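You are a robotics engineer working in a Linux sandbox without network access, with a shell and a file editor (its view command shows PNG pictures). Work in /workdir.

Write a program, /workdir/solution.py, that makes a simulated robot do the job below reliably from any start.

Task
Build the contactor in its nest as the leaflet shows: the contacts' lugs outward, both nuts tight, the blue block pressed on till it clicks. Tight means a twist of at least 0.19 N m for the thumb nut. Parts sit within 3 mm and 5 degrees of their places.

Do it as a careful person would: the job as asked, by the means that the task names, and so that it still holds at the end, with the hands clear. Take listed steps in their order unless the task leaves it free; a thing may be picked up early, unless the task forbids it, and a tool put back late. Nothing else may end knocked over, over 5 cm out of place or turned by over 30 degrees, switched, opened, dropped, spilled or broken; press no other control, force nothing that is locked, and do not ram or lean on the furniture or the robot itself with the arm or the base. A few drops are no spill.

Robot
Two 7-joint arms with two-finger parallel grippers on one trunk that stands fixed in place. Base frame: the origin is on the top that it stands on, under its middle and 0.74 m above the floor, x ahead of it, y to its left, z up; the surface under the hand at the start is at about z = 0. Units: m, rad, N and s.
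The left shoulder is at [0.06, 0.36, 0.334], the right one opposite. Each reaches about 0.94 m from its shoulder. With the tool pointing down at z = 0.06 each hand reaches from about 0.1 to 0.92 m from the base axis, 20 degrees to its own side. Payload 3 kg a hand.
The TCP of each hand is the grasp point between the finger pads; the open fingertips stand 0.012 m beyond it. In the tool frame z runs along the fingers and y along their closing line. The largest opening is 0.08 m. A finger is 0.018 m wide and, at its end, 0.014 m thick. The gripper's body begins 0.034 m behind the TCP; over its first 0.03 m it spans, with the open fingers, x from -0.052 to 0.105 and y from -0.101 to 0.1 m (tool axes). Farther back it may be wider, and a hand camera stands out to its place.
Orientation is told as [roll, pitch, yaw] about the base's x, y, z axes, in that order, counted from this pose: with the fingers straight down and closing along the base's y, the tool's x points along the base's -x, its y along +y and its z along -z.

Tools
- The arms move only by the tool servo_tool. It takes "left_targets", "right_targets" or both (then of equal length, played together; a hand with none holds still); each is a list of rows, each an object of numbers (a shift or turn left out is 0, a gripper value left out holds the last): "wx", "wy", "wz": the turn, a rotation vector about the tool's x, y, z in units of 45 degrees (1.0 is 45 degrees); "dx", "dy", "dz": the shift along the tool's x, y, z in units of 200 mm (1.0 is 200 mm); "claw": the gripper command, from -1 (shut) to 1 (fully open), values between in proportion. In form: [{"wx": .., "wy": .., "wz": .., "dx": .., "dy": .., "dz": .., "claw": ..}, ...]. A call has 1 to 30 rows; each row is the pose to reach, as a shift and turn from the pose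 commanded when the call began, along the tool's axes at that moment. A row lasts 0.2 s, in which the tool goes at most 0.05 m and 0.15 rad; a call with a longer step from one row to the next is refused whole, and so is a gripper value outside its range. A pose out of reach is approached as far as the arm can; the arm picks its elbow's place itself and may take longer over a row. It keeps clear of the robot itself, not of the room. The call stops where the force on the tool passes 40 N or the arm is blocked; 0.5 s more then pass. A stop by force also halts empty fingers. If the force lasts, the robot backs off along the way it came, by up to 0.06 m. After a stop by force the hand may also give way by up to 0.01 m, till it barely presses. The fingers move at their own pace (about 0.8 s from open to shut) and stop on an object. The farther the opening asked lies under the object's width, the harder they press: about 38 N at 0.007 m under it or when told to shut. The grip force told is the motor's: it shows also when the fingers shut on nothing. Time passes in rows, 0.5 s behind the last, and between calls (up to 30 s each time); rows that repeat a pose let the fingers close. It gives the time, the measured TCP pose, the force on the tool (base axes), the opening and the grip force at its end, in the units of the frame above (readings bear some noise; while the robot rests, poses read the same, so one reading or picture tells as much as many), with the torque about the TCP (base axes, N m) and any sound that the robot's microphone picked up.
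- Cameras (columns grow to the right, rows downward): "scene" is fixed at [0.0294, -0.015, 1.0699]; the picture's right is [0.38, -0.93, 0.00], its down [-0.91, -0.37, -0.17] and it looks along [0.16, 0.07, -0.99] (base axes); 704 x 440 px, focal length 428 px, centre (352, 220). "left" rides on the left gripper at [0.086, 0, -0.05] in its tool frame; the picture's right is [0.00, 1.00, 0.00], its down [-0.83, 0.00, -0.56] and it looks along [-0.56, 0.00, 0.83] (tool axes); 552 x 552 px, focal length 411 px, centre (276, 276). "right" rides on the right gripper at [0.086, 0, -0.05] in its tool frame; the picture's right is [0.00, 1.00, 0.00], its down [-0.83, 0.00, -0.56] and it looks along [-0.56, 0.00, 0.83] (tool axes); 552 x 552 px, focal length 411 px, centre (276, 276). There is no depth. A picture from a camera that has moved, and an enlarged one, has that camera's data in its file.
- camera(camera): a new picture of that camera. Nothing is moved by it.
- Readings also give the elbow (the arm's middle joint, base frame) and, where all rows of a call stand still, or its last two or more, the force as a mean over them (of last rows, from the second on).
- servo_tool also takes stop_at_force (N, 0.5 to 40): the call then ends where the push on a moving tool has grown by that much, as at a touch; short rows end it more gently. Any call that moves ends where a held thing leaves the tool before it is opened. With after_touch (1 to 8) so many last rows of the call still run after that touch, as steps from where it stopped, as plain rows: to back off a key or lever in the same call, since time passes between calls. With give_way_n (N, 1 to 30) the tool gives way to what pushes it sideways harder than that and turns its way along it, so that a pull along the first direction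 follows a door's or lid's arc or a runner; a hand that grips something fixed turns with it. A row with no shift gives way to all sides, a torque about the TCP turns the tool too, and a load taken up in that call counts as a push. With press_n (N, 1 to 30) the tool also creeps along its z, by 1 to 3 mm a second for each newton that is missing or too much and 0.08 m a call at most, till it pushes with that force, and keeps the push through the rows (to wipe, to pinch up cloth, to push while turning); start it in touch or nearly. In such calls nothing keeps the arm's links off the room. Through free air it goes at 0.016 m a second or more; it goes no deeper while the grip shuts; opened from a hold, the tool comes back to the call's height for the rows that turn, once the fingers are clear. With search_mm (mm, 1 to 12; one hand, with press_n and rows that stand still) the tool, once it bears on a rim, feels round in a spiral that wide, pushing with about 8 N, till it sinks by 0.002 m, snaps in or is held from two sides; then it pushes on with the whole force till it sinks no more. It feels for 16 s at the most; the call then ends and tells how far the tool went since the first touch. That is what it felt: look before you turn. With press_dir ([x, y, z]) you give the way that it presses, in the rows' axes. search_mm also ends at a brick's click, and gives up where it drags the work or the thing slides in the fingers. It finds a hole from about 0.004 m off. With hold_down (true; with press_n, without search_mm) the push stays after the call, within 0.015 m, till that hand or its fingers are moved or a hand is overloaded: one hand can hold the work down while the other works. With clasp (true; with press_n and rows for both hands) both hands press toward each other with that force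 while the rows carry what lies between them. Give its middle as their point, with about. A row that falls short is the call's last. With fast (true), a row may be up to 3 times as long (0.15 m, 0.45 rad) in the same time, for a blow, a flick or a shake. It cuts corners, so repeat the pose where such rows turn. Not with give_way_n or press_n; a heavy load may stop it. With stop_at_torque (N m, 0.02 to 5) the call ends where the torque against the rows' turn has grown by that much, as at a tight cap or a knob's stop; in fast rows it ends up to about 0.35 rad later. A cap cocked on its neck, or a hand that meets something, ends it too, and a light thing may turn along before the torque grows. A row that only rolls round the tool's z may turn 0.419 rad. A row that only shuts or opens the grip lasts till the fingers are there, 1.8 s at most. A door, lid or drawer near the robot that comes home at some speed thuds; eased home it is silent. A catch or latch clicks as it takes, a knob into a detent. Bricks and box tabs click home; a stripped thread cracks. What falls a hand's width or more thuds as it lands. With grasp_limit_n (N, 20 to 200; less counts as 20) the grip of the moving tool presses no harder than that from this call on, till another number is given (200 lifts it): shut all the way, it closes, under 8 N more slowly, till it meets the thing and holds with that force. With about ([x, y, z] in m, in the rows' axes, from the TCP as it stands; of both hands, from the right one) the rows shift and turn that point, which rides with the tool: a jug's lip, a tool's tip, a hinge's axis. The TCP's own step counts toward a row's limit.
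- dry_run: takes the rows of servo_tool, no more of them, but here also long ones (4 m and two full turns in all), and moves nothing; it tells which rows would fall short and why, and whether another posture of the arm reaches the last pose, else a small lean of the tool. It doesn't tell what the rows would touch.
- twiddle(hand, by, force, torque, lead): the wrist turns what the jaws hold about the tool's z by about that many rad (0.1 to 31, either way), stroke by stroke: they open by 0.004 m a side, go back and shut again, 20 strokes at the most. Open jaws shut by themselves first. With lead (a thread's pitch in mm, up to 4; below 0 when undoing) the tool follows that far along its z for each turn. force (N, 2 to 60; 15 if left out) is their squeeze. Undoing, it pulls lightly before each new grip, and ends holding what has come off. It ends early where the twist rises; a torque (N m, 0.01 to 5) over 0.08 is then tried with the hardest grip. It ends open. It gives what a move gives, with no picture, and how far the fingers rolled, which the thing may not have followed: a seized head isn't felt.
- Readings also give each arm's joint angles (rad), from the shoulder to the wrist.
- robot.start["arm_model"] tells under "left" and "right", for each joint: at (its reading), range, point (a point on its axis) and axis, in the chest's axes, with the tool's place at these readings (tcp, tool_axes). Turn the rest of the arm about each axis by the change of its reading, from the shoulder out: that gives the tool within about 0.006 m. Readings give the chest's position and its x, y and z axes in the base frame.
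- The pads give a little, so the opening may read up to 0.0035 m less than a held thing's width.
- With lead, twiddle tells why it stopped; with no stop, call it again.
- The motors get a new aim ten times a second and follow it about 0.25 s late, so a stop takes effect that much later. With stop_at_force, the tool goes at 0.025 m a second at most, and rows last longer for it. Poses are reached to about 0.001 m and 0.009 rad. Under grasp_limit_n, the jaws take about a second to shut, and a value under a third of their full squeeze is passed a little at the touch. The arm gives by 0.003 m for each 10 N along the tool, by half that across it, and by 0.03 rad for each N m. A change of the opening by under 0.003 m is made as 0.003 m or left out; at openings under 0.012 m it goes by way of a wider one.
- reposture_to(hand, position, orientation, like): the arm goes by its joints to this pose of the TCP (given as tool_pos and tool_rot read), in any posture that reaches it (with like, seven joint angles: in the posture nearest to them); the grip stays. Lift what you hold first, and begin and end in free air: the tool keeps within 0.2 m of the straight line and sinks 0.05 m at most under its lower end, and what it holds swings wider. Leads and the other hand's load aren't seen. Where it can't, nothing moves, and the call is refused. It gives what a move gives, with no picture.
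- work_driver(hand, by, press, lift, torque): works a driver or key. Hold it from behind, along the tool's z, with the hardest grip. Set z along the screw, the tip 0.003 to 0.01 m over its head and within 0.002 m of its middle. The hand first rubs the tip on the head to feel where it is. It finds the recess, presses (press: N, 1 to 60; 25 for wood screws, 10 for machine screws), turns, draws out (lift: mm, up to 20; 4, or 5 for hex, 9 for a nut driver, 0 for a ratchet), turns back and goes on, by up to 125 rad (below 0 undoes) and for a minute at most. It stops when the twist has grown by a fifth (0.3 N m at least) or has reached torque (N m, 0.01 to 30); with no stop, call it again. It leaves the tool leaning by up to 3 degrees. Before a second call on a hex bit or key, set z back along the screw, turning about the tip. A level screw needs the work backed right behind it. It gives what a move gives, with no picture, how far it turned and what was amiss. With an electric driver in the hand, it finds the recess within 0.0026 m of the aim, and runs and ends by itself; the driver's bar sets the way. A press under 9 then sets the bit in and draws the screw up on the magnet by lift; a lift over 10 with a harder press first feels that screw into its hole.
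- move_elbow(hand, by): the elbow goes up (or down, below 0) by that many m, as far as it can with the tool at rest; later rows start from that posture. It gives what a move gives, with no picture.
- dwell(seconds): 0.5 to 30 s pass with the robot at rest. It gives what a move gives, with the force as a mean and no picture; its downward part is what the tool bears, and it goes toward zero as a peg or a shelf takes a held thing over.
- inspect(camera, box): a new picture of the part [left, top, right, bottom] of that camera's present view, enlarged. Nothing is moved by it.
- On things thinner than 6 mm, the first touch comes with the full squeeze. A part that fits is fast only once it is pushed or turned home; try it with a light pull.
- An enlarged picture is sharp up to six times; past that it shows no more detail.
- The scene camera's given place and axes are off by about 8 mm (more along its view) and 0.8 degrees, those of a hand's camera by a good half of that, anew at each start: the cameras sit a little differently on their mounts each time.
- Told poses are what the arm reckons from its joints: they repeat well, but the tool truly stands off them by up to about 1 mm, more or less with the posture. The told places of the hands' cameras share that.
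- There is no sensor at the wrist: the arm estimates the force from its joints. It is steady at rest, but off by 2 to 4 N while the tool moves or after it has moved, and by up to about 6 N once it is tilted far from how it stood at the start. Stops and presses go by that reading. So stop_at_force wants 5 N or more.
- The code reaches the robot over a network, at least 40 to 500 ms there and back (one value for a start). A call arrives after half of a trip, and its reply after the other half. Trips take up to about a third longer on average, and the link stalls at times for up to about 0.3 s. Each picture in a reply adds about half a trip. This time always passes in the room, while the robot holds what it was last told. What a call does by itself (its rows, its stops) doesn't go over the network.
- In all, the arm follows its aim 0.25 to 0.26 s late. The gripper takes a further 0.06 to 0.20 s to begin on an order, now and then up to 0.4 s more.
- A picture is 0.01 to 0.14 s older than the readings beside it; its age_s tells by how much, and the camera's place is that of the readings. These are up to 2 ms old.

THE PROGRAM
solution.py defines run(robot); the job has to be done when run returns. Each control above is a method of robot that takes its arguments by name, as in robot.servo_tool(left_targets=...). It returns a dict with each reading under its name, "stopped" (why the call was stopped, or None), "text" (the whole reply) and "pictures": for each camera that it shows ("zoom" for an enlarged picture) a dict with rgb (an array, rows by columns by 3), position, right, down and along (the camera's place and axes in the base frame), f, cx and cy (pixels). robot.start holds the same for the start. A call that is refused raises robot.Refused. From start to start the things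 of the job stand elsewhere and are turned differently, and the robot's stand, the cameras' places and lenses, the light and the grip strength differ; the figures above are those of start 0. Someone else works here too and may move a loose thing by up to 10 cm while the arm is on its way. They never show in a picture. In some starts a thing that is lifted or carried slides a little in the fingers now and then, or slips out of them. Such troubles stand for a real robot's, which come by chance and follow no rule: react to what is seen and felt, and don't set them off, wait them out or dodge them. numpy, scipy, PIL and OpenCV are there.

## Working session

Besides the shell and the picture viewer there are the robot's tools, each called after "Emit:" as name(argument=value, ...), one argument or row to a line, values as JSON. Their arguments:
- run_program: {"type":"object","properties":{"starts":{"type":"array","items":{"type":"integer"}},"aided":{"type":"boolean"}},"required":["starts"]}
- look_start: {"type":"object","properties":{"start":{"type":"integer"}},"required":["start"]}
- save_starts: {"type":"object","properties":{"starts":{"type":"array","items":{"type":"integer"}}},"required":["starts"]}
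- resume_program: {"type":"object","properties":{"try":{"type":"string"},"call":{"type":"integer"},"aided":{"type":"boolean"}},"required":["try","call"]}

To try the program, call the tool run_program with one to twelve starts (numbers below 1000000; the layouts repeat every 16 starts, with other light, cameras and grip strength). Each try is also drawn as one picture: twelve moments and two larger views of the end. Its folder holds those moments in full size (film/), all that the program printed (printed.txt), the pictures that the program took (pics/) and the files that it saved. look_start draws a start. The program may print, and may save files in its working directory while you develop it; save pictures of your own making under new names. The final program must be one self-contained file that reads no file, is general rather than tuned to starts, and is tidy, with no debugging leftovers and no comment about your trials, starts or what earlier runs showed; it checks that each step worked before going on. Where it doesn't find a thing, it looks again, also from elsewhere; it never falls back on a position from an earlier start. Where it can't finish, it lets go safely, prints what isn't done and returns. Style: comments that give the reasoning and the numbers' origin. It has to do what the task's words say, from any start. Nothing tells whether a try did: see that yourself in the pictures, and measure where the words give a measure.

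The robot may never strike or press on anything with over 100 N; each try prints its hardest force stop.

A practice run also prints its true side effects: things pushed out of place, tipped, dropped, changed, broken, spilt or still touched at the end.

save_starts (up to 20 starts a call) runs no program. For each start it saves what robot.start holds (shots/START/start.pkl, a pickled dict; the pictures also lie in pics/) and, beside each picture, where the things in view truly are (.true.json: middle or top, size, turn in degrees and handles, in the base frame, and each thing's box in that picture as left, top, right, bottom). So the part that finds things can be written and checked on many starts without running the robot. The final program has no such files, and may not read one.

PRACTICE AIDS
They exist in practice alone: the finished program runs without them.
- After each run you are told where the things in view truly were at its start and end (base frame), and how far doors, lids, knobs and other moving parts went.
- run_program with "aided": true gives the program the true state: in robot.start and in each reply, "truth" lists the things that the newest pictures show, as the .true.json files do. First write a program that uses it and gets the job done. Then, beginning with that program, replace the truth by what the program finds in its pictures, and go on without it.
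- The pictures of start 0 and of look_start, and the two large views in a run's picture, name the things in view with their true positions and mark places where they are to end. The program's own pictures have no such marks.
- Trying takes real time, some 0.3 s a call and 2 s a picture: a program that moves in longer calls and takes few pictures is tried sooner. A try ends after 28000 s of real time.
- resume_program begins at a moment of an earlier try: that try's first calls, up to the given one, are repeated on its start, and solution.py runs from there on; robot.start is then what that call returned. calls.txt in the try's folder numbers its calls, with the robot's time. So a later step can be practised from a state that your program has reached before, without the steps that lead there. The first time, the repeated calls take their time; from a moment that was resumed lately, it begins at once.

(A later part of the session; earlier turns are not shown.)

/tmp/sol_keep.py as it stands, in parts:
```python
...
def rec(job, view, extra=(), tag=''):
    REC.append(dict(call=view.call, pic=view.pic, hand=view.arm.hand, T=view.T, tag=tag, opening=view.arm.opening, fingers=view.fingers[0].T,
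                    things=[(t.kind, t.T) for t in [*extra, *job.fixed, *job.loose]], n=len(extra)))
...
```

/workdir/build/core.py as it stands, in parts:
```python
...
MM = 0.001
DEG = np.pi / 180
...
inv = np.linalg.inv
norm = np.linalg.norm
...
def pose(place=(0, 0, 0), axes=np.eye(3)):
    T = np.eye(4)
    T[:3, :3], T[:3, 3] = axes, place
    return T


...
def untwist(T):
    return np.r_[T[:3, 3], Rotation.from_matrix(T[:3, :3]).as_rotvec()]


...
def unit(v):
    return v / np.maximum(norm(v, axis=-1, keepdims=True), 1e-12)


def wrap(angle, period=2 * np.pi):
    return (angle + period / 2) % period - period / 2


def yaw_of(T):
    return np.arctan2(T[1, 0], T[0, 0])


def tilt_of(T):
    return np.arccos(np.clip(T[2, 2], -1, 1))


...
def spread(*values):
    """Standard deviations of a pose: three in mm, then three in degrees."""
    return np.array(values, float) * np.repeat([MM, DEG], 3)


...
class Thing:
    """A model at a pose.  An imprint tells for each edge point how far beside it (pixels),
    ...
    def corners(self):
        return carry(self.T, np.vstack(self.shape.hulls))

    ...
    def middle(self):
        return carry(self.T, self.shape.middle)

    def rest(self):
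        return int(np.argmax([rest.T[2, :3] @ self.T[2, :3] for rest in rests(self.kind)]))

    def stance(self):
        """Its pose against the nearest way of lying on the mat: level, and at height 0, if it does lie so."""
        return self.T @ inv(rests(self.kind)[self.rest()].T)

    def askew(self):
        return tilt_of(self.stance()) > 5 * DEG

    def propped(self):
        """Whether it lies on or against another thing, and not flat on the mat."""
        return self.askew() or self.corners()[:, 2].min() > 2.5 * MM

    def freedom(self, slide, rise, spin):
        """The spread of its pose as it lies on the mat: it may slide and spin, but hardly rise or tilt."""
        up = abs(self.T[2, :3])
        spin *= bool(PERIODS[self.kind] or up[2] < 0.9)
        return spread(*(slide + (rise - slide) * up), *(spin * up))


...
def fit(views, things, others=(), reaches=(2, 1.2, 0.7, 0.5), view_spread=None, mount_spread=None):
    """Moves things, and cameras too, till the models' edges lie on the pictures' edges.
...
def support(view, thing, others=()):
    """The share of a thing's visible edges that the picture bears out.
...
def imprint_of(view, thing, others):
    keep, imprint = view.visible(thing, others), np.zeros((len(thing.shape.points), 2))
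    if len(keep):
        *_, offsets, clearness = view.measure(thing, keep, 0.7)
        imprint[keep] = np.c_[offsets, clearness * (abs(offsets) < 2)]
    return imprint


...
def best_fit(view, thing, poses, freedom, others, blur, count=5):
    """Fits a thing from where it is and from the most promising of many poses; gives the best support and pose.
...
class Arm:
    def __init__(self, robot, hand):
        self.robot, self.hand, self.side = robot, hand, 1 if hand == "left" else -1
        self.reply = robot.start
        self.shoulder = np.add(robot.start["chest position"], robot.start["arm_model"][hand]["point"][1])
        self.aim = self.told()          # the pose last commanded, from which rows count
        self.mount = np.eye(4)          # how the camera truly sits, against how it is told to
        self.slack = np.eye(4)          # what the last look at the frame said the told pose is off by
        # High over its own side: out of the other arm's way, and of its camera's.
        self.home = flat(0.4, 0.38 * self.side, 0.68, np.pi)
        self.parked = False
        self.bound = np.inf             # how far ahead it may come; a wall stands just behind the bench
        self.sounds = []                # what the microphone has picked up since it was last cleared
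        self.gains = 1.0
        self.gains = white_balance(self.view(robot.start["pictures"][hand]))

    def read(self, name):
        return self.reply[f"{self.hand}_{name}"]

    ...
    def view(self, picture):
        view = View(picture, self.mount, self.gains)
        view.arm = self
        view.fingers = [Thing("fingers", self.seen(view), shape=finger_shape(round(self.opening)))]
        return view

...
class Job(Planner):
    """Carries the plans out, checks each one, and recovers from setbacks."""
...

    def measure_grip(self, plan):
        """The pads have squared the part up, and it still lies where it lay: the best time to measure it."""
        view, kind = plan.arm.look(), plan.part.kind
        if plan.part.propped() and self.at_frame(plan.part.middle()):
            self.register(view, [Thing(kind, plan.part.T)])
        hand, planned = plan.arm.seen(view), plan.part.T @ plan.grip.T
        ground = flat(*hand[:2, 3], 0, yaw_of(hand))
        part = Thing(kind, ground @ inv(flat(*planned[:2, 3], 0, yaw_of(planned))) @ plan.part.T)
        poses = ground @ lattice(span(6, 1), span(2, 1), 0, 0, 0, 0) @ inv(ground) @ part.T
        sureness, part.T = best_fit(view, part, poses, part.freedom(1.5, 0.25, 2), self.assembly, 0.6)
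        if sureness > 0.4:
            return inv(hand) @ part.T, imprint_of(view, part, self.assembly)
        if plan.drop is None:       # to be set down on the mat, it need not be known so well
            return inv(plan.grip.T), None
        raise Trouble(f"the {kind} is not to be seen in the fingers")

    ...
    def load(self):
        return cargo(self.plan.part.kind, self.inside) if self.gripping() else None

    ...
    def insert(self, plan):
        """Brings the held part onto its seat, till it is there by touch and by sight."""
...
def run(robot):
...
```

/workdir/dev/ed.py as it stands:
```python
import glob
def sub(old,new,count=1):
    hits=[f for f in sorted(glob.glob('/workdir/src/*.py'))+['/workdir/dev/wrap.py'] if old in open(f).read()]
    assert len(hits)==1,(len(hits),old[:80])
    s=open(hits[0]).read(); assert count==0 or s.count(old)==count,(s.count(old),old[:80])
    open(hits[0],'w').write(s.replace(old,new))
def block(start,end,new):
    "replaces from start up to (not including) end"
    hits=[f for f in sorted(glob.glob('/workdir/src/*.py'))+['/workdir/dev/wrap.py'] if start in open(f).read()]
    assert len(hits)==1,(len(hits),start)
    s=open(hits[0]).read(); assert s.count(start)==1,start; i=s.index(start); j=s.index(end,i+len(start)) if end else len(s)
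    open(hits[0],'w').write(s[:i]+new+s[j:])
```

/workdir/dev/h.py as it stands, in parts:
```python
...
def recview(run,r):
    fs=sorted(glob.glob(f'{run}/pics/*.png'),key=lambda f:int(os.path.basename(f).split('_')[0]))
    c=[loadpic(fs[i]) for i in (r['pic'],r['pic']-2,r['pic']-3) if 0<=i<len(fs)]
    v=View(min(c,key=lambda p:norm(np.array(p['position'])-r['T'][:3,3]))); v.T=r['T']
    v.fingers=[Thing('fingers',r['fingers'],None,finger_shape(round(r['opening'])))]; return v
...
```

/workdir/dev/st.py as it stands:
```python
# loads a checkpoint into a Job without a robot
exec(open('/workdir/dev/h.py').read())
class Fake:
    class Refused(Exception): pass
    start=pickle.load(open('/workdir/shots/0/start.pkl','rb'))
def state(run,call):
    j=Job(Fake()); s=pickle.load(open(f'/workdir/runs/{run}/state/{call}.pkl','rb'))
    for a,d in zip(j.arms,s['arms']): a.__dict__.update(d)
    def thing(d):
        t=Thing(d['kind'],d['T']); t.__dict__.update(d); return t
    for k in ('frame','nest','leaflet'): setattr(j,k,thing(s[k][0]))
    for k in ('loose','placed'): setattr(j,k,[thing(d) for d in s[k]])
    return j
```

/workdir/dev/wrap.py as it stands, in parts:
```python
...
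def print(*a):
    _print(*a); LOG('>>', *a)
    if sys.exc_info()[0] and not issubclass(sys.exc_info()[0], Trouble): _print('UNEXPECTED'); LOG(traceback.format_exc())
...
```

```bash
cd /workdir && grep "PICK\|took\|left -\?[0-9]\|SITS\|Setback\|off" runs/067_start83/dev.log | awk '/ off /{prev=$0; next} /   left -?[0-9]/{split(prev,a," "); printf("      L %s  (%s %s)\n",$3,a[3],a[4]); next} {print}' | cut -c1-130 | awk '/^      L/{printf("%s;",substr($0,7)); n=1; next} {if(n)print ""; n=0; print}' | sed -n 8,150p
```

```text
 129 PICK contact left (317,-191,0) 155d w 20.8 hand (322,-180,17) 65d tilt 15 -> MAT (340,-220,0) 150d drop None rest 0 0
 137    took -0.5 1.0 0.2 0.4 -0.4 0.7 z 0.8 sup 0.72 open 20.4 pic 46
 147 PICK coil left (518,267,-0) 6d w 42 hand (517,273,34) 96d -> (0,0,12) -90d drop 0.0 rest 0 0
 156    took 0.2 1.2 1.2 -0.2 0.1 0.8 z 1.6 sup 0.83 open 41.7 pic 51
L -0.0  (0.3 -0.3);
 169    SITS coil 0.6 -0.2 0.3 -0.4 -0.1 0.1 sup 0.90 0.51 0.47 0.36 0.25 pic 56
 170 PICK spring left (324,121,0) 0d w 31.6 hand (324,121,16) 60d -> (0,0,40) -100d drop 0.0 rest 0 0
 179    took -1.4 1.4 0.3 0.1 -0.2 -0.0 z 0.2 sup 0.67 open 30.2 pic 59
L 4.2  (0.0 -0.9);L 4.3  (-0.0 0.1);L 4.3  (-0.2 -1.4);L 4.3  (0.5 0.5);L 4.3  (0.8 -0.6);L 4.2  (-1.0 -0.2);
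 222 >> Setback: the spring stops 4 mm over its seat
 233 PICK spring left (362,101,0) 0d w 31.6 hand (362,101,16) 40d -> (0,0,40) -80d drop 0.0 rest 0 0
 240    took -0.5 1.3 1.4 -0.1 0.1 -0.0 z 0.6 sup 0.62 open 31.6 pic 83
L 4.6  (-0.0 -0.1);L 4.5  (0.0 0.2);L -1.1  (-1.1 -1.7);
 267    SITS spring 0.7 -0.7 -0.1 0.5 0.2 0.0 sup 0.67 0.65 0.59 0.50 0.38 pic 95
 269 PICK carrier left (121,-28,0) 84d w 73.8 hand (121,-28,28) -6d -> MAT (160,-160,0) 90d drop None rest 0 0
 277    took 0.2 1.1 1.2 -0.1 0.1 0.2 z 2.3 sup 0.85 open 73.6 pic 97
 289 PICK carrier left (160,-159,0) 90d w 17.8 hand (160,-159,28) 90d -> (-0,0,54) -0d drop 0.0 rest 0 0
 300    took 1.8 1.1 0.4 0.2 -0.1 0.7 z 1.9 sup 0.82 open 17.6 pic 102
L -0.4  (-0.5 0.1);
 314    SITS carrier -0.4 -0.1 0.3 -0.1 0.1 -0.2 sup 0.78 0.67 0.55 0.48 0.45 pic 107
 315 PICK rail left (421,196,-0) 109d w 65 hand (421,196,27) 19d -> (0,30,66) -0d drop 0.0 rest 0 0
 324    took 1.0 1.1 0.6 0.2 0.0 -0.0 z 1.7 sup 0.73 open 63.8 pic 110
L -0.1  (0.2 -0.1);
 339    SITS rail 0.1 -0.1 -0.1 -0.3 0.1 0.3 sup 0.81 0.59 0.31 0.27 0.23 pic 116
 345 PICK rail right (288,272,0) 74d w 65 hand (288,272,28) -16d -> (0,-30,66) -0d drop 0.0 rest 0 0
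 354    took 0.2 0.1 0.0 0.1 -0.0 -0.2 z 1.0 sup 0.77 open 63.8 pic 119
L 0.1  (-0.1 -0.2);
 367    SITS rail -0.1 -0.3 0.3 -0.7 -0.0 0.1 sup 0.85 0.76 0.30 0.30 0.29 pic 124
 368 PICK contact right (401,-175,0) -89d w 2.9 hand (384,-176,24) -89d -> (30,30,76) 180d drop 0.002 rest 0 0
 375    took -0.1 0.0 0.5 0.0 -0.1 -0.2 z 0.7 sup 0.87 open 2.2 pic 126
L 2.2  (-0.3 0.2);
 388    SITS contact 0.4 -0.1 0.2 0.2 1.0 1.4 sup 0.81 0.65 0.45 0.36 0.37 pic 131
 389 PICK contact right (241,140,0) -150d w 2.9 hand (233,155,24) 30d -> (30,-30,76) 0d drop 0.002 rest 0 0
 397    took -0.0 0.1 -0.4 -0.1 -0.2 0.6 z 0.3 sup 0.87 open 2.2 pic 133
L 2.5  (0.4 0.3);
 411    SITS contact -0.6 -0.4 0.6 -0.1 -0.7 0.1 sup 0.82 0.72 0.53 0.36 0.37 pic 138
 412 PICK contact right (401,-260,0) -87d w 2.9 hand (384,-261,24) -87d -> (0,30,76) 180d drop 0.002 rest 0 0
 419    took -0.4 -0.0 -0.3 0.2 -0.2 0.0 z 0.7 sup 0.82 open 2.2 pic 140
L 2.2  (-0.4 -0.2);
 433    SITS contact 0.8 -0.4 0.7 0.0 0.8 0.2 sup 0.88 0.66 0.62 0.48 0.49 pic 145
 438 PICK contact left (342,-221,0) 149d w 2.9 hand (350,-207,24) 149d -> (-30,-30,76) -0d drop 0.002 rest 0 0
 446    took -1.1 1.2 -0.0 -0.2 -0.0 0.0 z 0.3 sup 0.62 open 2.2 pic 147
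L 9.3  (-0.5 0.1);L 9.3  (-0.4 0.2);L 7.7  (-2.5 -0.1);L 9.0  (0.4 0.9);L 8.9  (-0.7 -0.9);L 9.0  (-0.9 1.2);
 485 >> Setback: the contact stops 9 mm over its seat
 496 PICK contact left (340,-219,0) 151d w 2.9 hand (348,-205,24) -29d -> (-30,30,76) 180d drop 0.002 rest 0 0
 506    took -0.7 1.6 0.2 -0.0 -0.1 -1.3 z 0.2 sup 0.70 open 2.2 pic 170
L 8.8  (1.0 -0.0);L 8.8  (1.0 -0.1);L 8.8  (0.9 -0.2);L 8.8  (-0.0 0.3);L 8.6  (0.1 0.4);L 8.6  (1.0 -0.5);
 541 >> Setback: the contact stops 9 mm over its seat
 558 PICK contact right (123,-21,0) 152d w 2.9 hand (130,-7,24) -28d -> (0,-30,76) 0d drop 0.002 rest 0 0
 569    took -0.5 -0.1 -0.3 0.1 0.3 0.6 z 0.5 sup 0.85 open 2.2 pic 191
L 2.2  (0.2 -0.3);
 583    SITS contact -0.3 -0.8 0.4 -0.4 -0.9 -0.5 sup 0.86 0.67 0.51 0.54 0.54 pic 196
 584 PICK contact right (369,-374,0) 34d w 2.9 hand (378,-388,24) -146d -> (-30,-30,76) 0d drop 0.002 rest 0 0
 593    took 0.1 0.0 0.4 0.4 -0.2 0.4 z 0.7 sup 0.90 open 2.2 pic 199
L 2.0  (0.8 -0.1);
 606    SITS contact -0.4 -0.6 0.2 -0.1 -0.3 0.0 sup 0.85 0.81 0.59 0.63 0.57 pic 204
 612 PICK contact left (266,-357,0) 68d w 2.9 hand (282,-361,26) 68d tilt 15 -> MAT (360,-300,0) 150d drop None rest 0 0
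 625    took -0.4 1.5 0.4 0.3 0.1 -0.5 z 0.6 sup 0.62 open 2.2 pic 207
 636 PICK contact left (358,-299,0) 151d w 2.9 hand (366,-284,24) -29d -> (-30,30,76) 180d drop 0.002 rest 0 0
 644    took -1.2 1.7 0.7 -0.4 0.1 -0.6 z 0.1 sup 0.73 open 2.2 pic 211
L 8.9  (0.4 -0.5);L 8.9  (0.5 -0.4);L 8.9  (0.7 -0.3);L 8.8  (-1.0 0.1);L 8.7  (-0.3 0.6);L 8.8  (0.4 -0.6);
 687 >> Setback: the contact stops 9 mm over its seat
 703 PICK contact right (362,-202,0) 152d w 2.9 hand (370,-187,24) 152d -> (-30,30,76) 180d drop 0.002 rest 0 0
 712    took 0.7 0.1 0.3 -0.2 0.2 0.0 z 0.8 sup 0.91 open 2.2 pic 236
L 1.4  (-0.2 -0.1);
 725    SITS contact 0.5 0.3 -0.1 0.6 0.1 0.1 sup 0.75 0.62 0.60 0.48 0.46 pic 241
 729 PICK bridge left (273,-225,0) 175d w 45.8 hand (273,-225,17) 175d -> (-0,0,83) 0d drop 0.0025 rest 0 0
 742    took -0.3 0.2 0.9 0.6 -0.3 0.2 z 0.8 sup 0.76 open 45.6 pic 244
L 9.4  (-0.5 -0.4);L 9.4  (-0.5 -0.5);L 9.4  (-1.4 0.1);L 9.4  (0.8 0.0);L 9.3  (-0.5 -0.5);L 9.3  (-0.9 1.0);
 786 >> Setback: the bridge stops 9 mm over its seat
 797 PICK bridge left (357,-201,0) 150d w 45.8 hand (357,-201,17) -30d -> (0,0,83) 180d drop 0.0025 rest 0 0
 805    took -2.4 -0.3 0.6 0.1 0.4 0.2 z 0.4 sup 0.69 open 45.6 pic 268
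L 8.4  (0.8 -0.6);L 8.3  (0.9 -0.6);L 8.4  (1.0 0.2);L 8.4  (-0.5 1.1);L 8.5  (0.1 0.5);L 8.3  (-0.5 -1.4);
 850 >> Setback: the bridge stops 8 mm over its seat
 862 PICK bridge left (165,-121,0) 151d w 45.8 hand (165,-121,17) 151d -> (0,0,83) -0d drop 0.0025 rest 0 0
 874    took 0.1 0.5 -0.0 0.2 -0.4 0.8 z 1.0 sup 0.92 open 45.4 pic 294
L 9.4  (-0.9 -0.7);L 9.5  (-0.5 0.6);L 2.8  (-2.2 -0.3);
 902    SITS bridge -0.5 0.2 -0.1 0.1 0.2 -3.2 sup 0.94 0.59 0.44 0.41 0.51 pic 306
 904 PICK bridge left (211,-258,0) 118d w 15.8 hand (212,-257,20) 28d tilt 15 -> MAT (240,-220,0) 120d drop None rest 0 0
 915    took 0.9 1.2 2.0 -0.1 -0.1 0.3 z 2.3 sup 0.81 open 15.1 pic 309
 926 PICK bridge left (240,-220,0) 120d w 45.8 hand (240,-220,17) 120d -> (-30,-0,83) 0d drop 0.0025 rest 0 0
 937    took 0.1 0.3 0.2 0.3 0.0 1.5 z 1.2 sup 0.70 open 45.4 pic 314
L 7.4  (-0.6 0.1);L 7.9  (-0.7 0.2);L 2.8  (-2.0 -0.4);
 968    SITS bridge -0.4 0.5 -0.3 0.5 -0.0 -0.4 sup 0.96 0.54 0.36 0.38 0.36 pic 327
 975 PICK bridge right (214,-410,0) 101d w 15.8 hand (219,-409,21) -169d tilt 40 -> MAT (320,-300,0) 90d drop None rest 0 0
 986    took 0.2 0.0 0.1 0.2 0.1 0.0 z 0.1 sup 0.92 open 15.1 pic 330
1001 PICK bridge left (320,-301,0) 90d w 45.8 hand (320,-301,17) 90d -> (30,0,83) 0d drop 0.0025 rest 0 0
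1011    took -2.0 0.2 0.7 -0.1 -0.1 0.6 z 1.1 sup 0.67 open 45.4 pic 334
L 9.4  (0.5 -0.4);L 9.4  (-0.3 0.3);L 9.4  (-1.3 -0.1);L 9.5  (0.7 0.5);L 9.4  (-0.0 -0.8);L 9.4  (-0.3 0.5);
1053 >> Setback: the bridge stops 9 mm over its seat
1069 PICK bridge right (380,141,0) 90d w 45.8 hand (380,141,17) -90d -> (30,0,83) 0d drop 0.0025 rest 0 0
1077    took 0.0 0.2 0.9 -0.1 -0.1 -0.1 z 0.5 sup 0.86 open 45.4 pic 357
L 2.2  (0.7 0.1);
1092    SITS bridge 0.2 0.4 0.2 -0.1 -0.7 -0.3 sup 0.89 0.52 0.35 0.37 0.35 pic 363
1093 PICK chute right (118,131,0) 0d w 49.9 hand (118,131,34) 0d -> (0,0,76) 180d drop 0.0 rest 0 0
1101    took 0.1 0.1 0.4 0.1 -0.2 -0.2 z 0.8 sup 0.93 open 49.6 pic 365
L 0.2  (0.4 -0.1);
1116    SITS chute 0.3 -0.1 0.4 0.1 -0.1 -0.2 sup 0.93 0.93 0.48 0.46 0.21 pic 370
1117 PICK nut right (431,-452,0) 0d w 24.4 hand (431,-452,18) -100d -> (58,0,108) -100d drop 0.0 rest 0 0
1127    took 0.3 0.1 0.6 0.1 0.1 0.0 z 0.8 sup 0.96 open 23.2 pic 373
L 4.3  (0.3 1.1);
1140    SITS nut -0.7 0.6 3.2 -0.0 0.1 -0.0 sup 0.29 0.89 0.93 0.93 0.94 0.47 0.31 pic 378
1143    SITS nut 0.3 -0.1 0.5 -0.3 -0.1 -0.0 sup 0.94 0.94 0.94 0.65 0.27 0.28 0.25 pic 379
1146    SITS nut 0.2 0.5 0.0 0.3 0.2 -0.0 sup 0.92 0.91 0.84 0.21 0.19 0.19 0.20 pic 380
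1149    SITS nut 0.3 0.5 0.0 0.1 -0.3 -0.0 sup 0.94 0.93 0.89 0.23 0.18 0.23 0.18 pic 381
1154    SITS nut 0.2 0.5 -0.1 0.2 -0.2 0.0 sup 0.95 0.64 0.22 0.32 0.30 pic 382
1158 PICK nut left (179,-55,1) -0d w 24.4 hand (179,-55,19) 160d -> (-58,0,108) -100d drop 0.0 rest 0 0
1170    took 0.9 1.0 0.2 0.4 -0.3 -0.0 z 1.5 sup 0.72 open 24.1 pic 385
L 3.9  (1.4 -0.3);
1183    SITS nut -0.2 -0.7 3.2 -0.6 -0.1 -0.0 sup 0.35 0.81 0.84 0.86 0.88 0.58 0.27 pic 390
1186    SITS nut -0.2 -0.8 1.3 -0.7 -0.2 0.0 sup 0.84 0.86 0.88 0.52 0.26 0.22 0.22 pic 391
1189    SITS nut 0.4 -0.2 0.5 -0.1 -0.2 0.0 sup 0.94 0.99 0.94 0.27 0.28 0.25 0.26 pic 392
1192    SITS nut 0.2 -0.2 0.6 -0.2 -0.2 -0.0 sup 0.96 0.98 0.95 0.26 0.24 0.22 0.23 pic 393
1197    SITS nut -0.5 -0.0 -0.1 -0.2 0.1 0.0 sup 0.94 0.66 0.26 0.42 0.34 pic 394
1198 PICK block left (441,80,0) 90d w 39.8 hand (441,80,24) -180d -> (0,0,108) -0d drop 0.0 rest 0 0
1206    took 0.2 1.2 0.8 -0.3 0.1 0.8 z 1.2 sup 0.71 open 39.5 pic 396
L 0.4  (-0.3 -0.6);
1222    SITS block -0.4 0.2 -0.3 0.6 -0.1 0.2 sup 0.80 0.30 0.39 0.28 0.27 pic 401
```

```bash
cd /workdir && cat src/30_vision.py; grep -n "def calibrated" -A42 src/40_finding.py; grep -n "def imprint_of" -A45 src/40_finding.py
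```

```text
# ---------------------------------------------------------- fitting models

class Thing:
    """A model at a pose.  An imprint tells for each edge point how far beside it (pixels),
    and how clearly, an earlier picture from the same side showed its edge."""

    def __init__(self, kind, T, imprint=None, shape=None):
        self.kind, self.T, self.imprint, self.shape = kind, T, imprint, shape or SHAPES[kind]

    def corners(self):
        return carry(self.T, np.vstack(self.shape.hulls))

    def top(self):
        return self.corners()[:, 2].max()

    def middle(self):
        return carry(self.T, self.shape.middle)

    def rest(self):
        return int(np.argmax([rest.T[2, :3] @ self.T[2, :3] for rest in rests(self.kind)]))

    def stance(self):
        """Its pose against the nearest way of lying on the mat: level, and at height 0, if it does lie so."""
        return self.T @ inv(rests(self.kind)[self.rest()].T)

    def askew(self):
        return tilt_of(self.stance()) > 5 * DEG

    def propped(self):
        """Whether it lies on or against another thing, and not flat on the mat."""
        return self.askew() or self.corners()[:, 2].min() > 2.5 * MM

    def freedom(self, slide, rise, spin):
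        """The spread of its pose as it lies on the mat: it may slide and spin, but hardly rise or tilt."""
        up = abs(self.T[2, :3])
        spin *= bool(PERIODS[self.kind] or up[2] < 0.9)
        return spread(*(slide + (rise - slide) * up), *(spin * up))


class View:
    """A picture, the camera's pose as told, and (T) its pose as best known."""

    def __init__(self, picture, mount=np.eye(4), gains=1.0):
        axes = np.array([picture["right"], picture["down"], picture["along"]]).T
        self.told = pose(picture["position"], Rotation.from_matrix(axes).as_matrix())
        self.T = self.told @ mount
        self.rgb, self.gains, self.f = picture["rgb"], gains, picture["f"]
        self.centre = np.array([picture["cx"], picture["cy"]]) - 0.5
        self.size = np.array(self.rgb.shape[1::-1])
        self.fingers, self.accounted = [], None
        # The root lifts the edges of the black frame; the blur calms the grain.
        self.image = cv2.GaussianBlur(np.sqrt(self.rgb.astype(np.float32) / 255), (0, 0), 0.9)

    @cached_property
    def tint(self):
        rgb = cv2.GaussianBlur(np.float32(self.rgb * self.gains), (0, 0), 1) + 6
        return np.log(rgb[..., ::2] / rgb[..., 1:2])

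    @cached_property
    def grain(self):
        """The edges' directions, as doubled angles, so that it does not matter which side is the brighter."""
        dx, dy = (cv2.Sobel(self.image, cv2.CV_32F, *order, scale=0.25) for order in ((1, 0), (0, 1)))
        field = np.dstack([(dx * dx - dy * dy).sum(2), (2 * dx * dy).sum(2)])
        return field / ((dx * dx + dy * dy).sum(2, keepdims=True) + 0.04 ** 2)

    @cached_property
    def solid(self):
        """1 where the picture does not show the mat.  Shade and glare pale its green, but keep the hue."""
        green = (self.tint[..., 0] < -0.12) & (abs(self.tint[..., 1]) < 0.2)
        mat = np.median(self.tint[green], 0) if green.any() else np.array(TINTS["mat"])
        depth, hue = self.tint @ mat / (mat @ mat), self.tint @ (mat[1], -mat[0]) / norm(mat)
        odd = np.float32(np.hypot((depth - 1) / 0.55, hue / 0.14))
        # A strong colour bleeds onto the mat beside it: there the outline is taken at half its strength.
        bled = (odd < 0.45 * cv2.dilate(odd, disc(3))) & (cv2.erode(odd, disc(3)) < 1)
        mask = np.uint8((odd > 1) & ~bled)
        # Bores, and the spring's inside, count as part of the thing round them.
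        mask = cv2.morphologyEx(mask, cv2.MORPH_CLOSE, np.ones((3, 3), np.uint8))
        for outline in cv2.findContours(mask, cv2.RETR_LIST, cv2.CHAIN_APPROX_SIMPLE)[0]:
            if cv2.contourArea(outline) < (0.035 * self.scale(self.ground(outline.mean((0, 1))))) ** 2:
                cv2.drawContours(mask, [outline], 0, 1, cv2.FILLED)
        return mask

    def project(self, points):
        local = carry(inv(self.T), points)
        return local[..., :2] / np.maximum(local[..., 2:], 1e-3) * self.f + self.centre

    def inside(self, pixels, border=0):
        return ((pixels >= border) & (pixels <= self.size - 1 - border)).all(-1)

    def ground(self, pixels, height=0.0):
        """Where the rays through these pixels meet a level plane."""
        local = (np.asarray(pixels, float) - self.centre) / self.f
        rays = np.concatenate([local, np.ones_like(local[..., :1])], -1) @ self.T[:3, :3].T
        return self.T[:3, 3] + rays * (height - self.T[2, 3]) / np.minimum(rays[..., 2:], -1e-3)

    def scale(self, point):
        """Pixels per metre at that point."""
        return self.f / norm(point - self.T[:3, 3])

    def visible(self, thing, others):
        """The numbers of the thing's edge points that nothing hides."""
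        eye = self.T[:3, 3]
        points = carry(thing.T, thing.shape.outline(carry(inv(thing.T), eye)))
        clear = thing.imprint is None or thing.imprint[:, 1] > 0.7
        keep = np.flatnonzero(self.inside(self.project(points), 4) & clear)
        for other in dict.fromkeys([thing, *self.fingers, *others]):
            back = inv(other.T)
            keep = keep[~other.shape.hides(carry(back, points[keep]), carry(back, eye))]
        return keep

    def edges(self, thing, keep):
        """Edge points in the model's frame, their pixels and their normals in the picture."""
        points = thing.shape.outline(carry(inv(thing.T), self.T[:3, 3]))[keep]
        pixels = self.project(carry(thing.T, points))
        along = unit(self.project(carry(thing.T, points + 1e-4 * thing.shape.tangents[keep])) - pixels)
        return points, pixels, np.c_[-along[:, 1], along[:, 0]]

    def measure(self, thing, keep, reach):
        """What edges gives, and what seek finds within reach (mm)."""
        points, pixels, normals = self.edges(thing, keep)
        beside = 0 if thing.imprint is None else thing.imprint[keep, :1]
        reach = max(2.0, reach * MM * self.scale(thing.middle()))
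        return points, pixels, normals, *self.seek(pixels + beside * normals, normals, reach)

    def seek(self, pixels, normals, reach):
        """Looks along each normal for a colour step: gives its offset and its clearness (0 to 1)."""
        steps = np.arange(-int(reach) - 2, int(reach) + 3)
        lines = pixels[:, None] + steps[:, None] * normals[:, None]
        along = np.c_[normals[:, 1], -normals[:, 0]][:, None]
        colours = sum(cv2.remap(self.image, (lines + k * along).astype(np.float32), None, cv2.INTER_LINEAR,
                                borderMode=cv2.BORDER_REPLICATE) for k in (-3, -1, 1, 3)) / 4
        slope = norm(colours[:, 2:] - colours[:, :-2], axis=2)
        before, peak, after, steps = slope[:, :-2], slope[:, 1:-1], slope[:, 2:], steps[2:-2]
        # Near steps are preferred to strong ones, as a part shows many parallel edges.
        merit = ((peak >= before) & (peak > after)) * peak / (peak + 0.06) * np.exp(-(steps / (0.85 * reach)) ** 2)
        best = np.arange(len(pixels)), merit.argmax(1)
        before, peak, after = before[best], peak[best], after[best]
        fraction = np.clip(0.5 * (before - after) / np.minimum(before - 2 * peak + after, -1e-9), -0.5, 0.5)
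        return steps[best[1]] + fraction, (merit[best] > 0) * np.clip((peak - 0.012) / 0.03, 0, 1)


def fit(views, things, others=(), reaches=(2, 1.2, 0.7, 0.5), view_spread=None, mount_spread=None):
    """Moves things, and cameras too, till the models' edges lie on the pictures' edges.

    things maps each thing to how far it may be from where it is thought to be (None: it is known).
    With view_spread each camera pose is corrected, with mount_spread all of them alike as well.
    reaches are the widths of the search, in mm, round by round.  others only hide edges.
    Gives the mount's correction.
    """
    movers = list(things) + list(views)
    spreads = list(things.values()) + [view_spread] * len(views) + [mount_spread]
    prior = np.concatenate([np.full(6, 1e-8) if s is None else np.maximum(s, 1e-8) for s in spreads]) ** -2
    origins = [mover.T for mover in movers]
    state = np.zeros(len(prior))
    for number, reach in enumerate(reaches):
        if number % 3 == 0:
            shown = {(view, thing): view.visible(thing, [*things, *others]) for view in views for thing in things}
        rows, misses, weights, softness = [], [], [], []
        for (view, thing), keep in shown.items():
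            if len(keep) == 0:
                continue
            points, pixels, normals, offsets, clearness = view.measure(thing, keep, reach)
            scale = view.scale(carry(thing.T, points.mean(0)))
            # An edge in the picture spans a plane with the camera; the point has to lie in it.
            planes = unit(np.c_[normals, -(((pixels - view.centre) * normals).sum(1) + offsets) / view.f])
            relative = inv(view.T) @ thing.T
            seen, own = carry(relative, points), planes @ relative[:3, :3]
            row = np.zeros((len(keep), len(movers) + 1, 6))
            row[:, movers.index(thing)] = np.c_[own, np.cross(points, own)]
            row[:, movers.index(view)] = row[:, -1] = -np.c_[planes, np.cross(seen, planes)]
            rows.append(row.reshape(len(keep), -1))
            misses.append((planes * seen).sum(1))
            # Bevels blur an edge by about 0.3 mm, and no edge is better than a pixel.
            weights.append(clearness / max(0.3 * MM, 1 / scale) ** 2)
            softness.append(np.full(len(keep), max(0.35 * reach * MM, 0.7 / scale)))
        if not rows:
            break
        rows, misses, weights, softness = (np.concatenate(v) for v in (rows, misses, weights, softness))
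        step = np.zeros(len(state))
        for _ in range(5):
            robust = weights / (1 + ((misses + rows @ step) / softness) ** 2)
            step = -np.linalg.solve(rows.T @ (robust[:, None] * rows) + np.diag(prior),
                                    rows.T @ (robust * misses) + prior * state)
        state += step
        for i, mover in enumerate(movers):
            mount = twist(state[-6:]) if mover in views else np.eye(4)
            mover.T = origins[i] @ mount @ twist(state[6 * i:6 * i + 6])
    return twist(state[-6:])


def borne_out(view, thing, others):
    """For each visible edge point of a thing, how clearly the picture shows an edge just there (0 to 1)."""
    keep = view.visible(thing, others)
    if len(keep) == 0:
        return np.zeros(0)
    *_, offsets, clearness = view.measure(thing, keep, 0.7)
    near = max(1.0, 0.35 * MM * view.scale(thing.middle())) if thing.imprint is None else 0.7
    return clearness * (abs(offsets) < near)


def support(view, thing, others=()):
    """The share of a thing's visible edges that the picture bears out.

    It is some 0.8 at the true pose and 0.3 at a false one, so the bars for it lie between these.
    """
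    marks = borne_out(view, thing, others)
    return float(marks.mean()) if len(marks) >= 12 else 0.0


def imprint_of(view, thing, others):
    keep, imprint = view.visible(thing, others), np.zeros((len(thing.shape.points), 2))
    if len(keep):
        *_, offsets, clearness = view.measure(thing, keep, 0.7)
        imprint[keep] = np.c_[offsets, clearness * (abs(offsets) < 2)]
    return imprint


def scan(view, thing, poses, others, blur):
    """Rates many poses of a thing at once, by how well edges in the picture run along the model's."""
    keep = view.visible(thing, others)
    if len(keep) == 0:
        return np.zeros(len(poses))
    keep = keep[::max(1, len(keep) // 400)]
    field = cv2.GaussianBlur(view.grain, (0, 0), max(0.7, blur * MM * view.scale(thing.T[:3, 3])))
    poses = inv(view.T) @ np.array(poses)
    points = thing.shape.outline(carry(inv(thing.T), view.T[:3, 3]))[keep]
    ends = [(points + k * thing.shape.tangents[keep]) @ poses[:, :3, :3].transpose(0, 2, 1) + poses[:, None, :3, 3]
            for k in (0, 1e-4)]
    pixels, ahead = (e[..., :2] / e[..., 2:] * view.f + view.centre for e in ends)
    along = unit(ahead - pixels)
    found = cv2.remap(field, pixels.astype(np.float32), None, cv2.INTER_LINEAR)
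    return (found[..., 0] * (along[..., 1] ** 2 - along[..., 0] ** 2)
            - found[..., 1] * 2 * along[..., 0] * along[..., 1]).mean(1)


def best_fit(view, thing, poses, freedom, others, blur, count=5):
    """Fits a thing from where it is and from the most promising of many poses; gives the best support and pose.

    One fit alone may latch on to the wrong one of several parallel edges.  blur is half the poses' spacing, in mm.
    """
    rated = []
    for T in [thing.T, *poses[np.argsort(-scan(view, thing, poses, others, blur))[:count]]]:
        trial = Thing(thing.kind, T, thing.imprint)
        fit([view], {trial: freedom}, others, np.array([2, 1.4, 1, 0.7, 0.5, 0.4]) * blur)
        rated.append((support(view, trial, others), trial.T))
    return max(rated, key=rating_of)


291:def calibrated(views, stand):
292-    """Corrects views of the stand, and its pose; gives the camera mount's correction and the poorest view's support."""
293-    corners = np.array(list(itertools.product(*zip(stand.shape.low, stand.shape.high))))
294-    sightings = []
295-    for view in views:
296-        sureness, T = sighted(view, stand)
297-        if sureness > 0.4:
298-            sightings.append((view, view.project(carry(T, corners))))
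299-    if len(sightings) < 2:
300-        return np.eye(4), 0.0
301-    # The mounts are told to be off by some 5 mm (more along the view) and half a degree; each pose, by under 1 mm.
302-    mount_spread, stand_spread = spread(5, 5, 8, 0.5, 0.5, 0.5), spread(10, 10, 0, 0, 0, 3)
303-
304-    def misses(values):
305-        mount, T = twist(values[:6] * mount_spread), stand.T @ twist(values[6:] * stand_spread)
306-        gaps = [view.project(carry(view.T @ inv(view.T @ mount) @ T, corners)) - pixels for view, pixels in sightings]
307-        return np.r_[values, np.ravel(gaps) / 2]        # a sighting is good to about two pixels
308-
309-    values = least_squares(misses, np.zeros(12), loss="soft_l1").x
310-    mount, stand.T = twist(values[:6] * mount_spread), stand.T @ twist(values[6:] * stand_spread)
311-    for view in views:
312-        view.T = view.T @ mount
313-    mount = mount @ fit(views, {stand: stand_spread}, (), (2, 1.5, 1.2, 1, 0.7, 0.5),
314-                        spread(0.4, 0.4, 0.4, 0.04, 0.04, 0.04), mount_spread)
315-    return mount, min(support(view, stand) for view in views)
316-
317-
318-def far_edge(view):
319-    """How far ahead the mat reaches."""
320-    _, labels, stats, _ = cv2.connectedComponentsWithStats(cv2.morphologyEx(1 - view.solid, cv2.MORPH_OPEN, disc(4)))
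321-    mat = labels == 1 + np.argmax(stats[1:, cv2.CC_STAT_AREA])
322-    return np.percentile(view.ground(np.argwhere(mat)[:, ::-1])[:, 0], 99.9)
323-
324-
325-def find_leaflet(views):
326-    """The leaflet faces the robot, and its foot is a patch of the mat that no view shows bare."""
327-    cell, origin = 3 * MM, np.array([0.3, -0.8])
328-    x, y = np.meshgrid(origin[0] + cell * np.arange(220), origin[1] + cell * np.arange(534))
329-    seen = np.array([cv2.remap(evidence(view, []), np.float32(view.project(np.dstack([x, y, 0 * x]))), None,
330-                               cv2.INTER_NEAREST) for view in views])
331-    signs = np.where(seen.min(0) < 0, -1, seen.max(0))
332-    found = []
333-    for yaw in np.arange(60, 121, 2) * DEG:
```

```bash
cd /workdir && cat > dev/t_bias.py <<'E'
exec(open('/workdir/dev/st.py').read())
from multiprocessing import Pool
def one(run):
    R=pickle.load(open(run+'/rec.pkl','rb'))
    call=min(int(os.path.basename(f)[:-4]) for f in glob.glob(run+'/state/*.pkl'))
    S=pickle.load(open(f'{run}/state/{call}.pkl','rb')); mounts={a['hand']:a['mount'] for a in S['arms']}
    fs=sorted([f for f in glob.glob(f'{run}/pics/*.png')],key=lambda f:int(os.path.basename(f).split('_')[0]))
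    def told(r):
        c=[json.load(open(fs[i][:-4]+'.json')) for i in (r['pic'],r['pic']-2,r['pic']-3) if 0<=i<len(fs)]
        p=min(c,key=lambda p:norm(np.array(p['position'])-r['T'][:3,3]))
        return pose(p['position'],Rotation.from_matrix(np.array([p['right'],p['down'],p['along']]).T).as_matrix())
    out=[]
    lines=open(run+'/dev.log').read().splitlines()
    tooks={int(l.split()[-1]):l for l in lines if ' took ' in l}
    for hand in mounts:
        sl=[];zs=[]
        for r in R:
            if r['hand']!=hand: continue
            if r['tag']=='reg':
                T0=told(r)@mounts[hand]; H=r['fingers']
                d=(r['T']-T0)[:3,3]; sl.append(np.r_[H[:3,:3].T@d/MM, H[:3,:3].T@untwist(r['T']@inv(T0))[3:]/DEG])
            if r['tag']=='held' and r['pic'] in tooks and tilt_of(r['fingers'])<0.1 and r['things'][0][0] in ('coil','carrier','rail','chute','block','bridge','contact'):
                v=recview(run,r); k,T=r['things'][0]; t=Thing(k,T)
                if t.rest(): continue
                ray=unit(t.middle()-v.T[:3,3])
                poses=np.array([pose(ray*d*MM)@T for d in np.arange(-5,3,0.7)])
                s,T2=best_fit(v,t,poses,spread(3,3,3,0.1,0.1,1),[],0.5,3)
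                zs.append((k,round(T[2,3]/MM,1),round(T2[2,3]/MM,1)))
        sl=np.array(sl)
        big=[z for k,_,z in zs if k not in('contact','bridge')]
        out.append(f"{run[5:]} {hand:5s} n={len(sl):3d} slack {np.round(np.median(sl,0),1) if len(sl) else ''} sdz {sl[:,2].std() if len(sl) else 0:.1f} big {np.round(big,1)} bridge {[float(z) for k,_,z in zs if k=='bridge']} contact {[float(z) for k,_,z in zs if k=='contact']}")
    return '\n'.join(out)
runs=[r for r in sorted(glob.glob('runs/067_*')+glob.glob('runs/065_*'))[::-1]]
with Pool(2) as p:
    for o in p.imap(one,runs): print(o,flush=True)
E
time python3 dev/t_bias.py
```

```text
067_start84 left  n= 54 slack [-0.5  0.1 -0.5 -0.  -0.1  0. ] sdz 0.8 big [1.1 1.  0.5] bridge [1.0, 0.8] contact [0.4, 0.7]
067_start84 right n= 53 slack [ 0.2  1.2 -0.7 -0.  -0.1  0. ] sdz 0.3 big [0.5 1.3 0.9] bridge [1.0] contact [0.4, 0.3, 1.0, 1.0, 0.8]
067_start83 left  n=201 slack [ 0.4 -1.6 -1.2  0.1 -0.1  0. ] sdz 2.3 big [1.1 1.7 2.5 2.2 1.8 1.5] bridge [2.6, 2.9, 2.3, 3.0, 3.1] contact [3.0, 1.9, 1.9]
067_start83 right n= 55 slack [-3.3  0.6 -0.4 -0.  -0.1  0.4] sdz 0.3 big [1.  0.8] bridge [0.6] contact [1.0, 0.7, 1.2, 0.7, 1.1, 1.1]
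067_start75 left  n= 60 slack [-0.2  0.  -0.6  0.  -0.  -0. ] sdz 0.3 big [ 0.7  0.7  1.2  0.6 -0.2] bridge [0.8, 0.7, 0.7] contact [0.7, 0.0, 1.1, -1.7, 0.9]
067_start75 right n= 50 slack [-0.6  1.7 -0.7  0.1  0.1  0.1] sdz 0.4 big [ 0.5  0.4 -0.4] bridge [] contact [0.7, 0.8, 0.6, 0.9, 0.1]
065_start190 left  n= 29 slack [-0.6 -0.4 -0.4  0.1 -0.1  0. ] sdz 1.8 big [] bridge [] contact [0.3, 0.1, 0.7, 1.2]
065_start190 right n= 77 slack [ 0.2 -0.9 -0.7 -0.  -0.   0.3] sdz 1.9 big [0.6 1.6 0.9 0.9 1.1 0.8 1.3] bridge [0.2, -0.0, -0.3] contact [0.7, 1.6]
065_start188 left  n= 26 slack [ 0.  -0.5 -0.5 -0.  -0.  -0.1] sdz 0.2 big [0.9 1. ] bridge [1.0] contact [0.8, 1.2]
065_start188 right n=110 slack [-2.5  2.7 -1.8 -0.2 -0.   0.3] sdz 5.1 big [1.9 2.7 2.3 2.1 2.4] bridge [-0.2, 2.0] contact [1.7, 2.2, 1.0, 1.2, 0.8, 2.0]
065_start187 left  n= 72 slack [-0.2 -0.3 -0.6  0.1 -0.  -0. ] sdz 0.3 big [0.8 1.2 1.1 1.2] bridge [0.9, 0.6, 1.1] contact [0.7, 0.7, 0.9, 0.8, 0.8, 0.9, 1.2]
065_start187 right n= 36 slack [ 0.1 -0.5 -0.4 -0.1  0.   0.2] sdz 0.3 big [1.4 1.  0.8] bridge [] contact [0.8, 0.7]
065_start183 left  n= 48 slack [-0.2  0.6 -0.4  0.  -0.   0.1] sdz 2.7 big [0.7 0.5 0.7 0.6] bridge [-0.4, 0.5] contact [0.3]
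065_start183 right n= 64 slack [-0.5 -2.4 -0.8 -0.1  0.  -0.1] sdz 0.9 big [0.7 1.1 1.1 1. ] bridge [-0.4] contact [1.4, 0.5, 1.1, 0.7, 0.4, 0.7]
065_start182 left  n= 43 slack [-0.4  0.5 -0.6 -0.1 -0.   0. ] sdz 0.4 big [0.7 0.6 0.6 0.9] bridge [0.0] contact [0.3, 0.5, 0.8, 0.2]
065_start182 right n= 63 slack [-0.7 -0.1 -0.8 -0.   0.1  0.5] sdz 1.0 big [0.2 0.9 0.7] bridge [0.8, 0.0, 0.2] contact [1.0, 0.2]
065_start180 left  n= 53 slack [ 0.   0.3 -1.1 -0.1 -0.   0. ] sdz 5.5 big [1.1 0.8 0.8] bridge [0.3, 0.3] contact [1.2, -0.3, -0.1, 0.0]
065_start180 right n= 60 slack [ 1.  -1.1 -0.9  0.1 -0.   0.1] sdz 0.4 big [1.  1.7 1.2] bridge [1.1] contact [0.6, 2.1, 1.1]
065_start179 left  n= 75 slack [ 0.2 -0.2 -0.7  0.1  0.  -0.1] sdz 0.4 big [ 0.4  0.9  1.3  0.7 -0.2] bridge [0.5, 0.5, 0.1] contact [1.2, 0.6, 0.1]
065_start179 right n= 38 slack [-2.   0.4 -0.5 -0.1 -0.1 -0. ] sdz 1.3 big [0.5 0.3] bridge [] contact [0.7, 0.6, 0.5]
065_start178 left  n= 70 slack [ 0.3  0.5 -0.6 -0.1  0.1 -0. ] sdz 0.3 big [0.7 0.8] bridge [1.4] contact [0.6, 0.7, 0.5, 0.1, 0.6]
065_start178 right n= 47 slack [-1.2  0.9 -0.7  0.  -0.1  0. ] sdz 0.3 big [1.8 1.4 1.3 1.2] bridge [1.4, 0.8] contact [1.2, 0.9]
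065_start176 left  n= 18 slack [-0.3 -0.3 -0.6  0.  -0.1 -0. ] sdz 0.3 big [1.  0.8 1. ] bridge [0.6] contact [0.4]
065_start176 right n= 92 slack [ 1.9  0.6 -0.8  0.   0.   0.2] sdz 1.6 big [1.  1.2 0.8 0.8 1. ] bridge [0.6, 0.5] contact [0.1, 0.5, 0.7, 0.9, 0.8, 0.9, 1.3]
real	0m26.751s
user	0m27.524s
sys	0m2.537s
```

```bash
cd /workdir && python3 - <<'E'
import sys; sys.path.insert(0,'/workdir/dev')
from ed import *
sub('''        self.sounds = []                # what the microphone has picked up since it was last cleared
''','''        self.sounds = []                # what the microphone has picked up since it was last cleared
        self.levels = [0.7 * MM]        # how high the mat seems from close by: as usual, and as seen at each grip
''')
sub('''    def measure_grip(self, plan):
''','''    def level(self, view, part):
        """Moves a part that lies between the fingers along the line of sight, to the height that the mat seems to have.

        The camera was gauged from afar, and may seem 2 mm too high; that would put the part 3 mm too far off.
        A part's size in the picture tells its height to 0.4 mm, and the median of several tells it better.
        """
        levels, ray = view.arm.levels, part.middle() - view.T[:3, 3]

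        def slid(height):
            return pose(ray / ray[2] * (height - part.stance()[2, 3])) @ part.T

        poses = np.array([slid(height * MM) for height in np.arange(-1.5, 4, 0.5)])
        sureness, part.T = best_fit(view, part, poses, part.freedom(3, 3, 1), self.assembly, 0.5, 3)
        if sureness > 0.6:
            levels.append(part.stance()[2, 3])
        part.T = slid(np.median(levels[-7:]))
        fit([view], {part: part.freedom(1.5, 0.25, 2)}, self.assembly, (0.8, 0.6, 0.4, 0.3))

    def measure_grip(self, plan):
''')
sub('''        if sureness > 0.4:
            return inv(hand) @ part.T, imprint_of(view, part, self.assembly)
''','''        if sureness > 0.4:
            if tilt_of(hand) < 5 * DEG and not plan.part.propped():
                self.level(view, part)
            return inv(hand) @ part.T, imprint_of(view, part, self.assembly)
''')
E
cat > dev/t_level.py <<'E'
exec(open('/workdir/dev/st.py').read())
from multiprocessing import Pool
import types
def one(run):
    try: R=pickle.load(open(run+'/rec.pkl','rb'))
    except Exception: return []
    lines=open(run+'/dev.log').read().splitlines()
    if not any('stock' in l for l in lines): return []
    recs={}
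    for r in R:
        if r['tag']=='held': recs.setdefault(r['pic'],r)
    arms={h:types.SimpleNamespace(levels=[0.7*MM]) for h in('left','right')}
    job=types.SimpleNamespace(assembly=[]); out=[]; cur=None; off=None; n=0
    for l in lines:
        w=l.split()
        if len(w)<2: continue
        if w[1]=='PICK': cur=None; seat='MAT' not in l
        if w[1]=='took':
            r=recs[int(w[-1])]; k,T=r['things'][0]; t=Thing(k,T)
            if tilt_of(r['fingers'])<5*DEG and not t.askew() and t.corners()[:,2].min()<4*MM:
                v=recview(run,r); v.arm=arms[r['hand']]; s0=support(v,t,[])
                Job.level(job,v,t); H=r['fingers']
                d=H[:3,:3].T@(t.T-T)[:3,3]/MM
                cur=dict(run=run[5:],hand=r['hand'],kind=k,d=d,s0=s0,s1=support(v,t,[]),rot=(inv(H)@T)[:3,:3],z=t.stance()[2,3]/MM,level=np.median(v.arm.levels[-7:])/MM,call=int(w[0]),dyaw=wrap(yaw_of(t.T)-yaw_of(T))/DEG); n=0
        if w[1]=='off': prev=off; off=np.array([float(x) for x in w[2:5]])
        if w[1]=='left' and cur and len(w)==3:
            out.append({**cur,'off':cur['rot']@off,'left':float(w[2]),'n':n}); n+=1
    return out
runs=[r for r in sorted(glob.glob('runs/04[3-9]_*')+glob.glob('runs/0[56]*_*')) if os.path.exists(r+'/rec.pkl')]
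with Pool(2) as p: res=sum(p.map(one,runs,1),[])
pickle.dump(res,open('/tmp/level.pkl','wb')); print(len(runs),len(res))
E
time python3 dev/t_level.py
```

```text
60 1059
real	1m55.120s
user	2m19.045s
sys	0m9.032s
```

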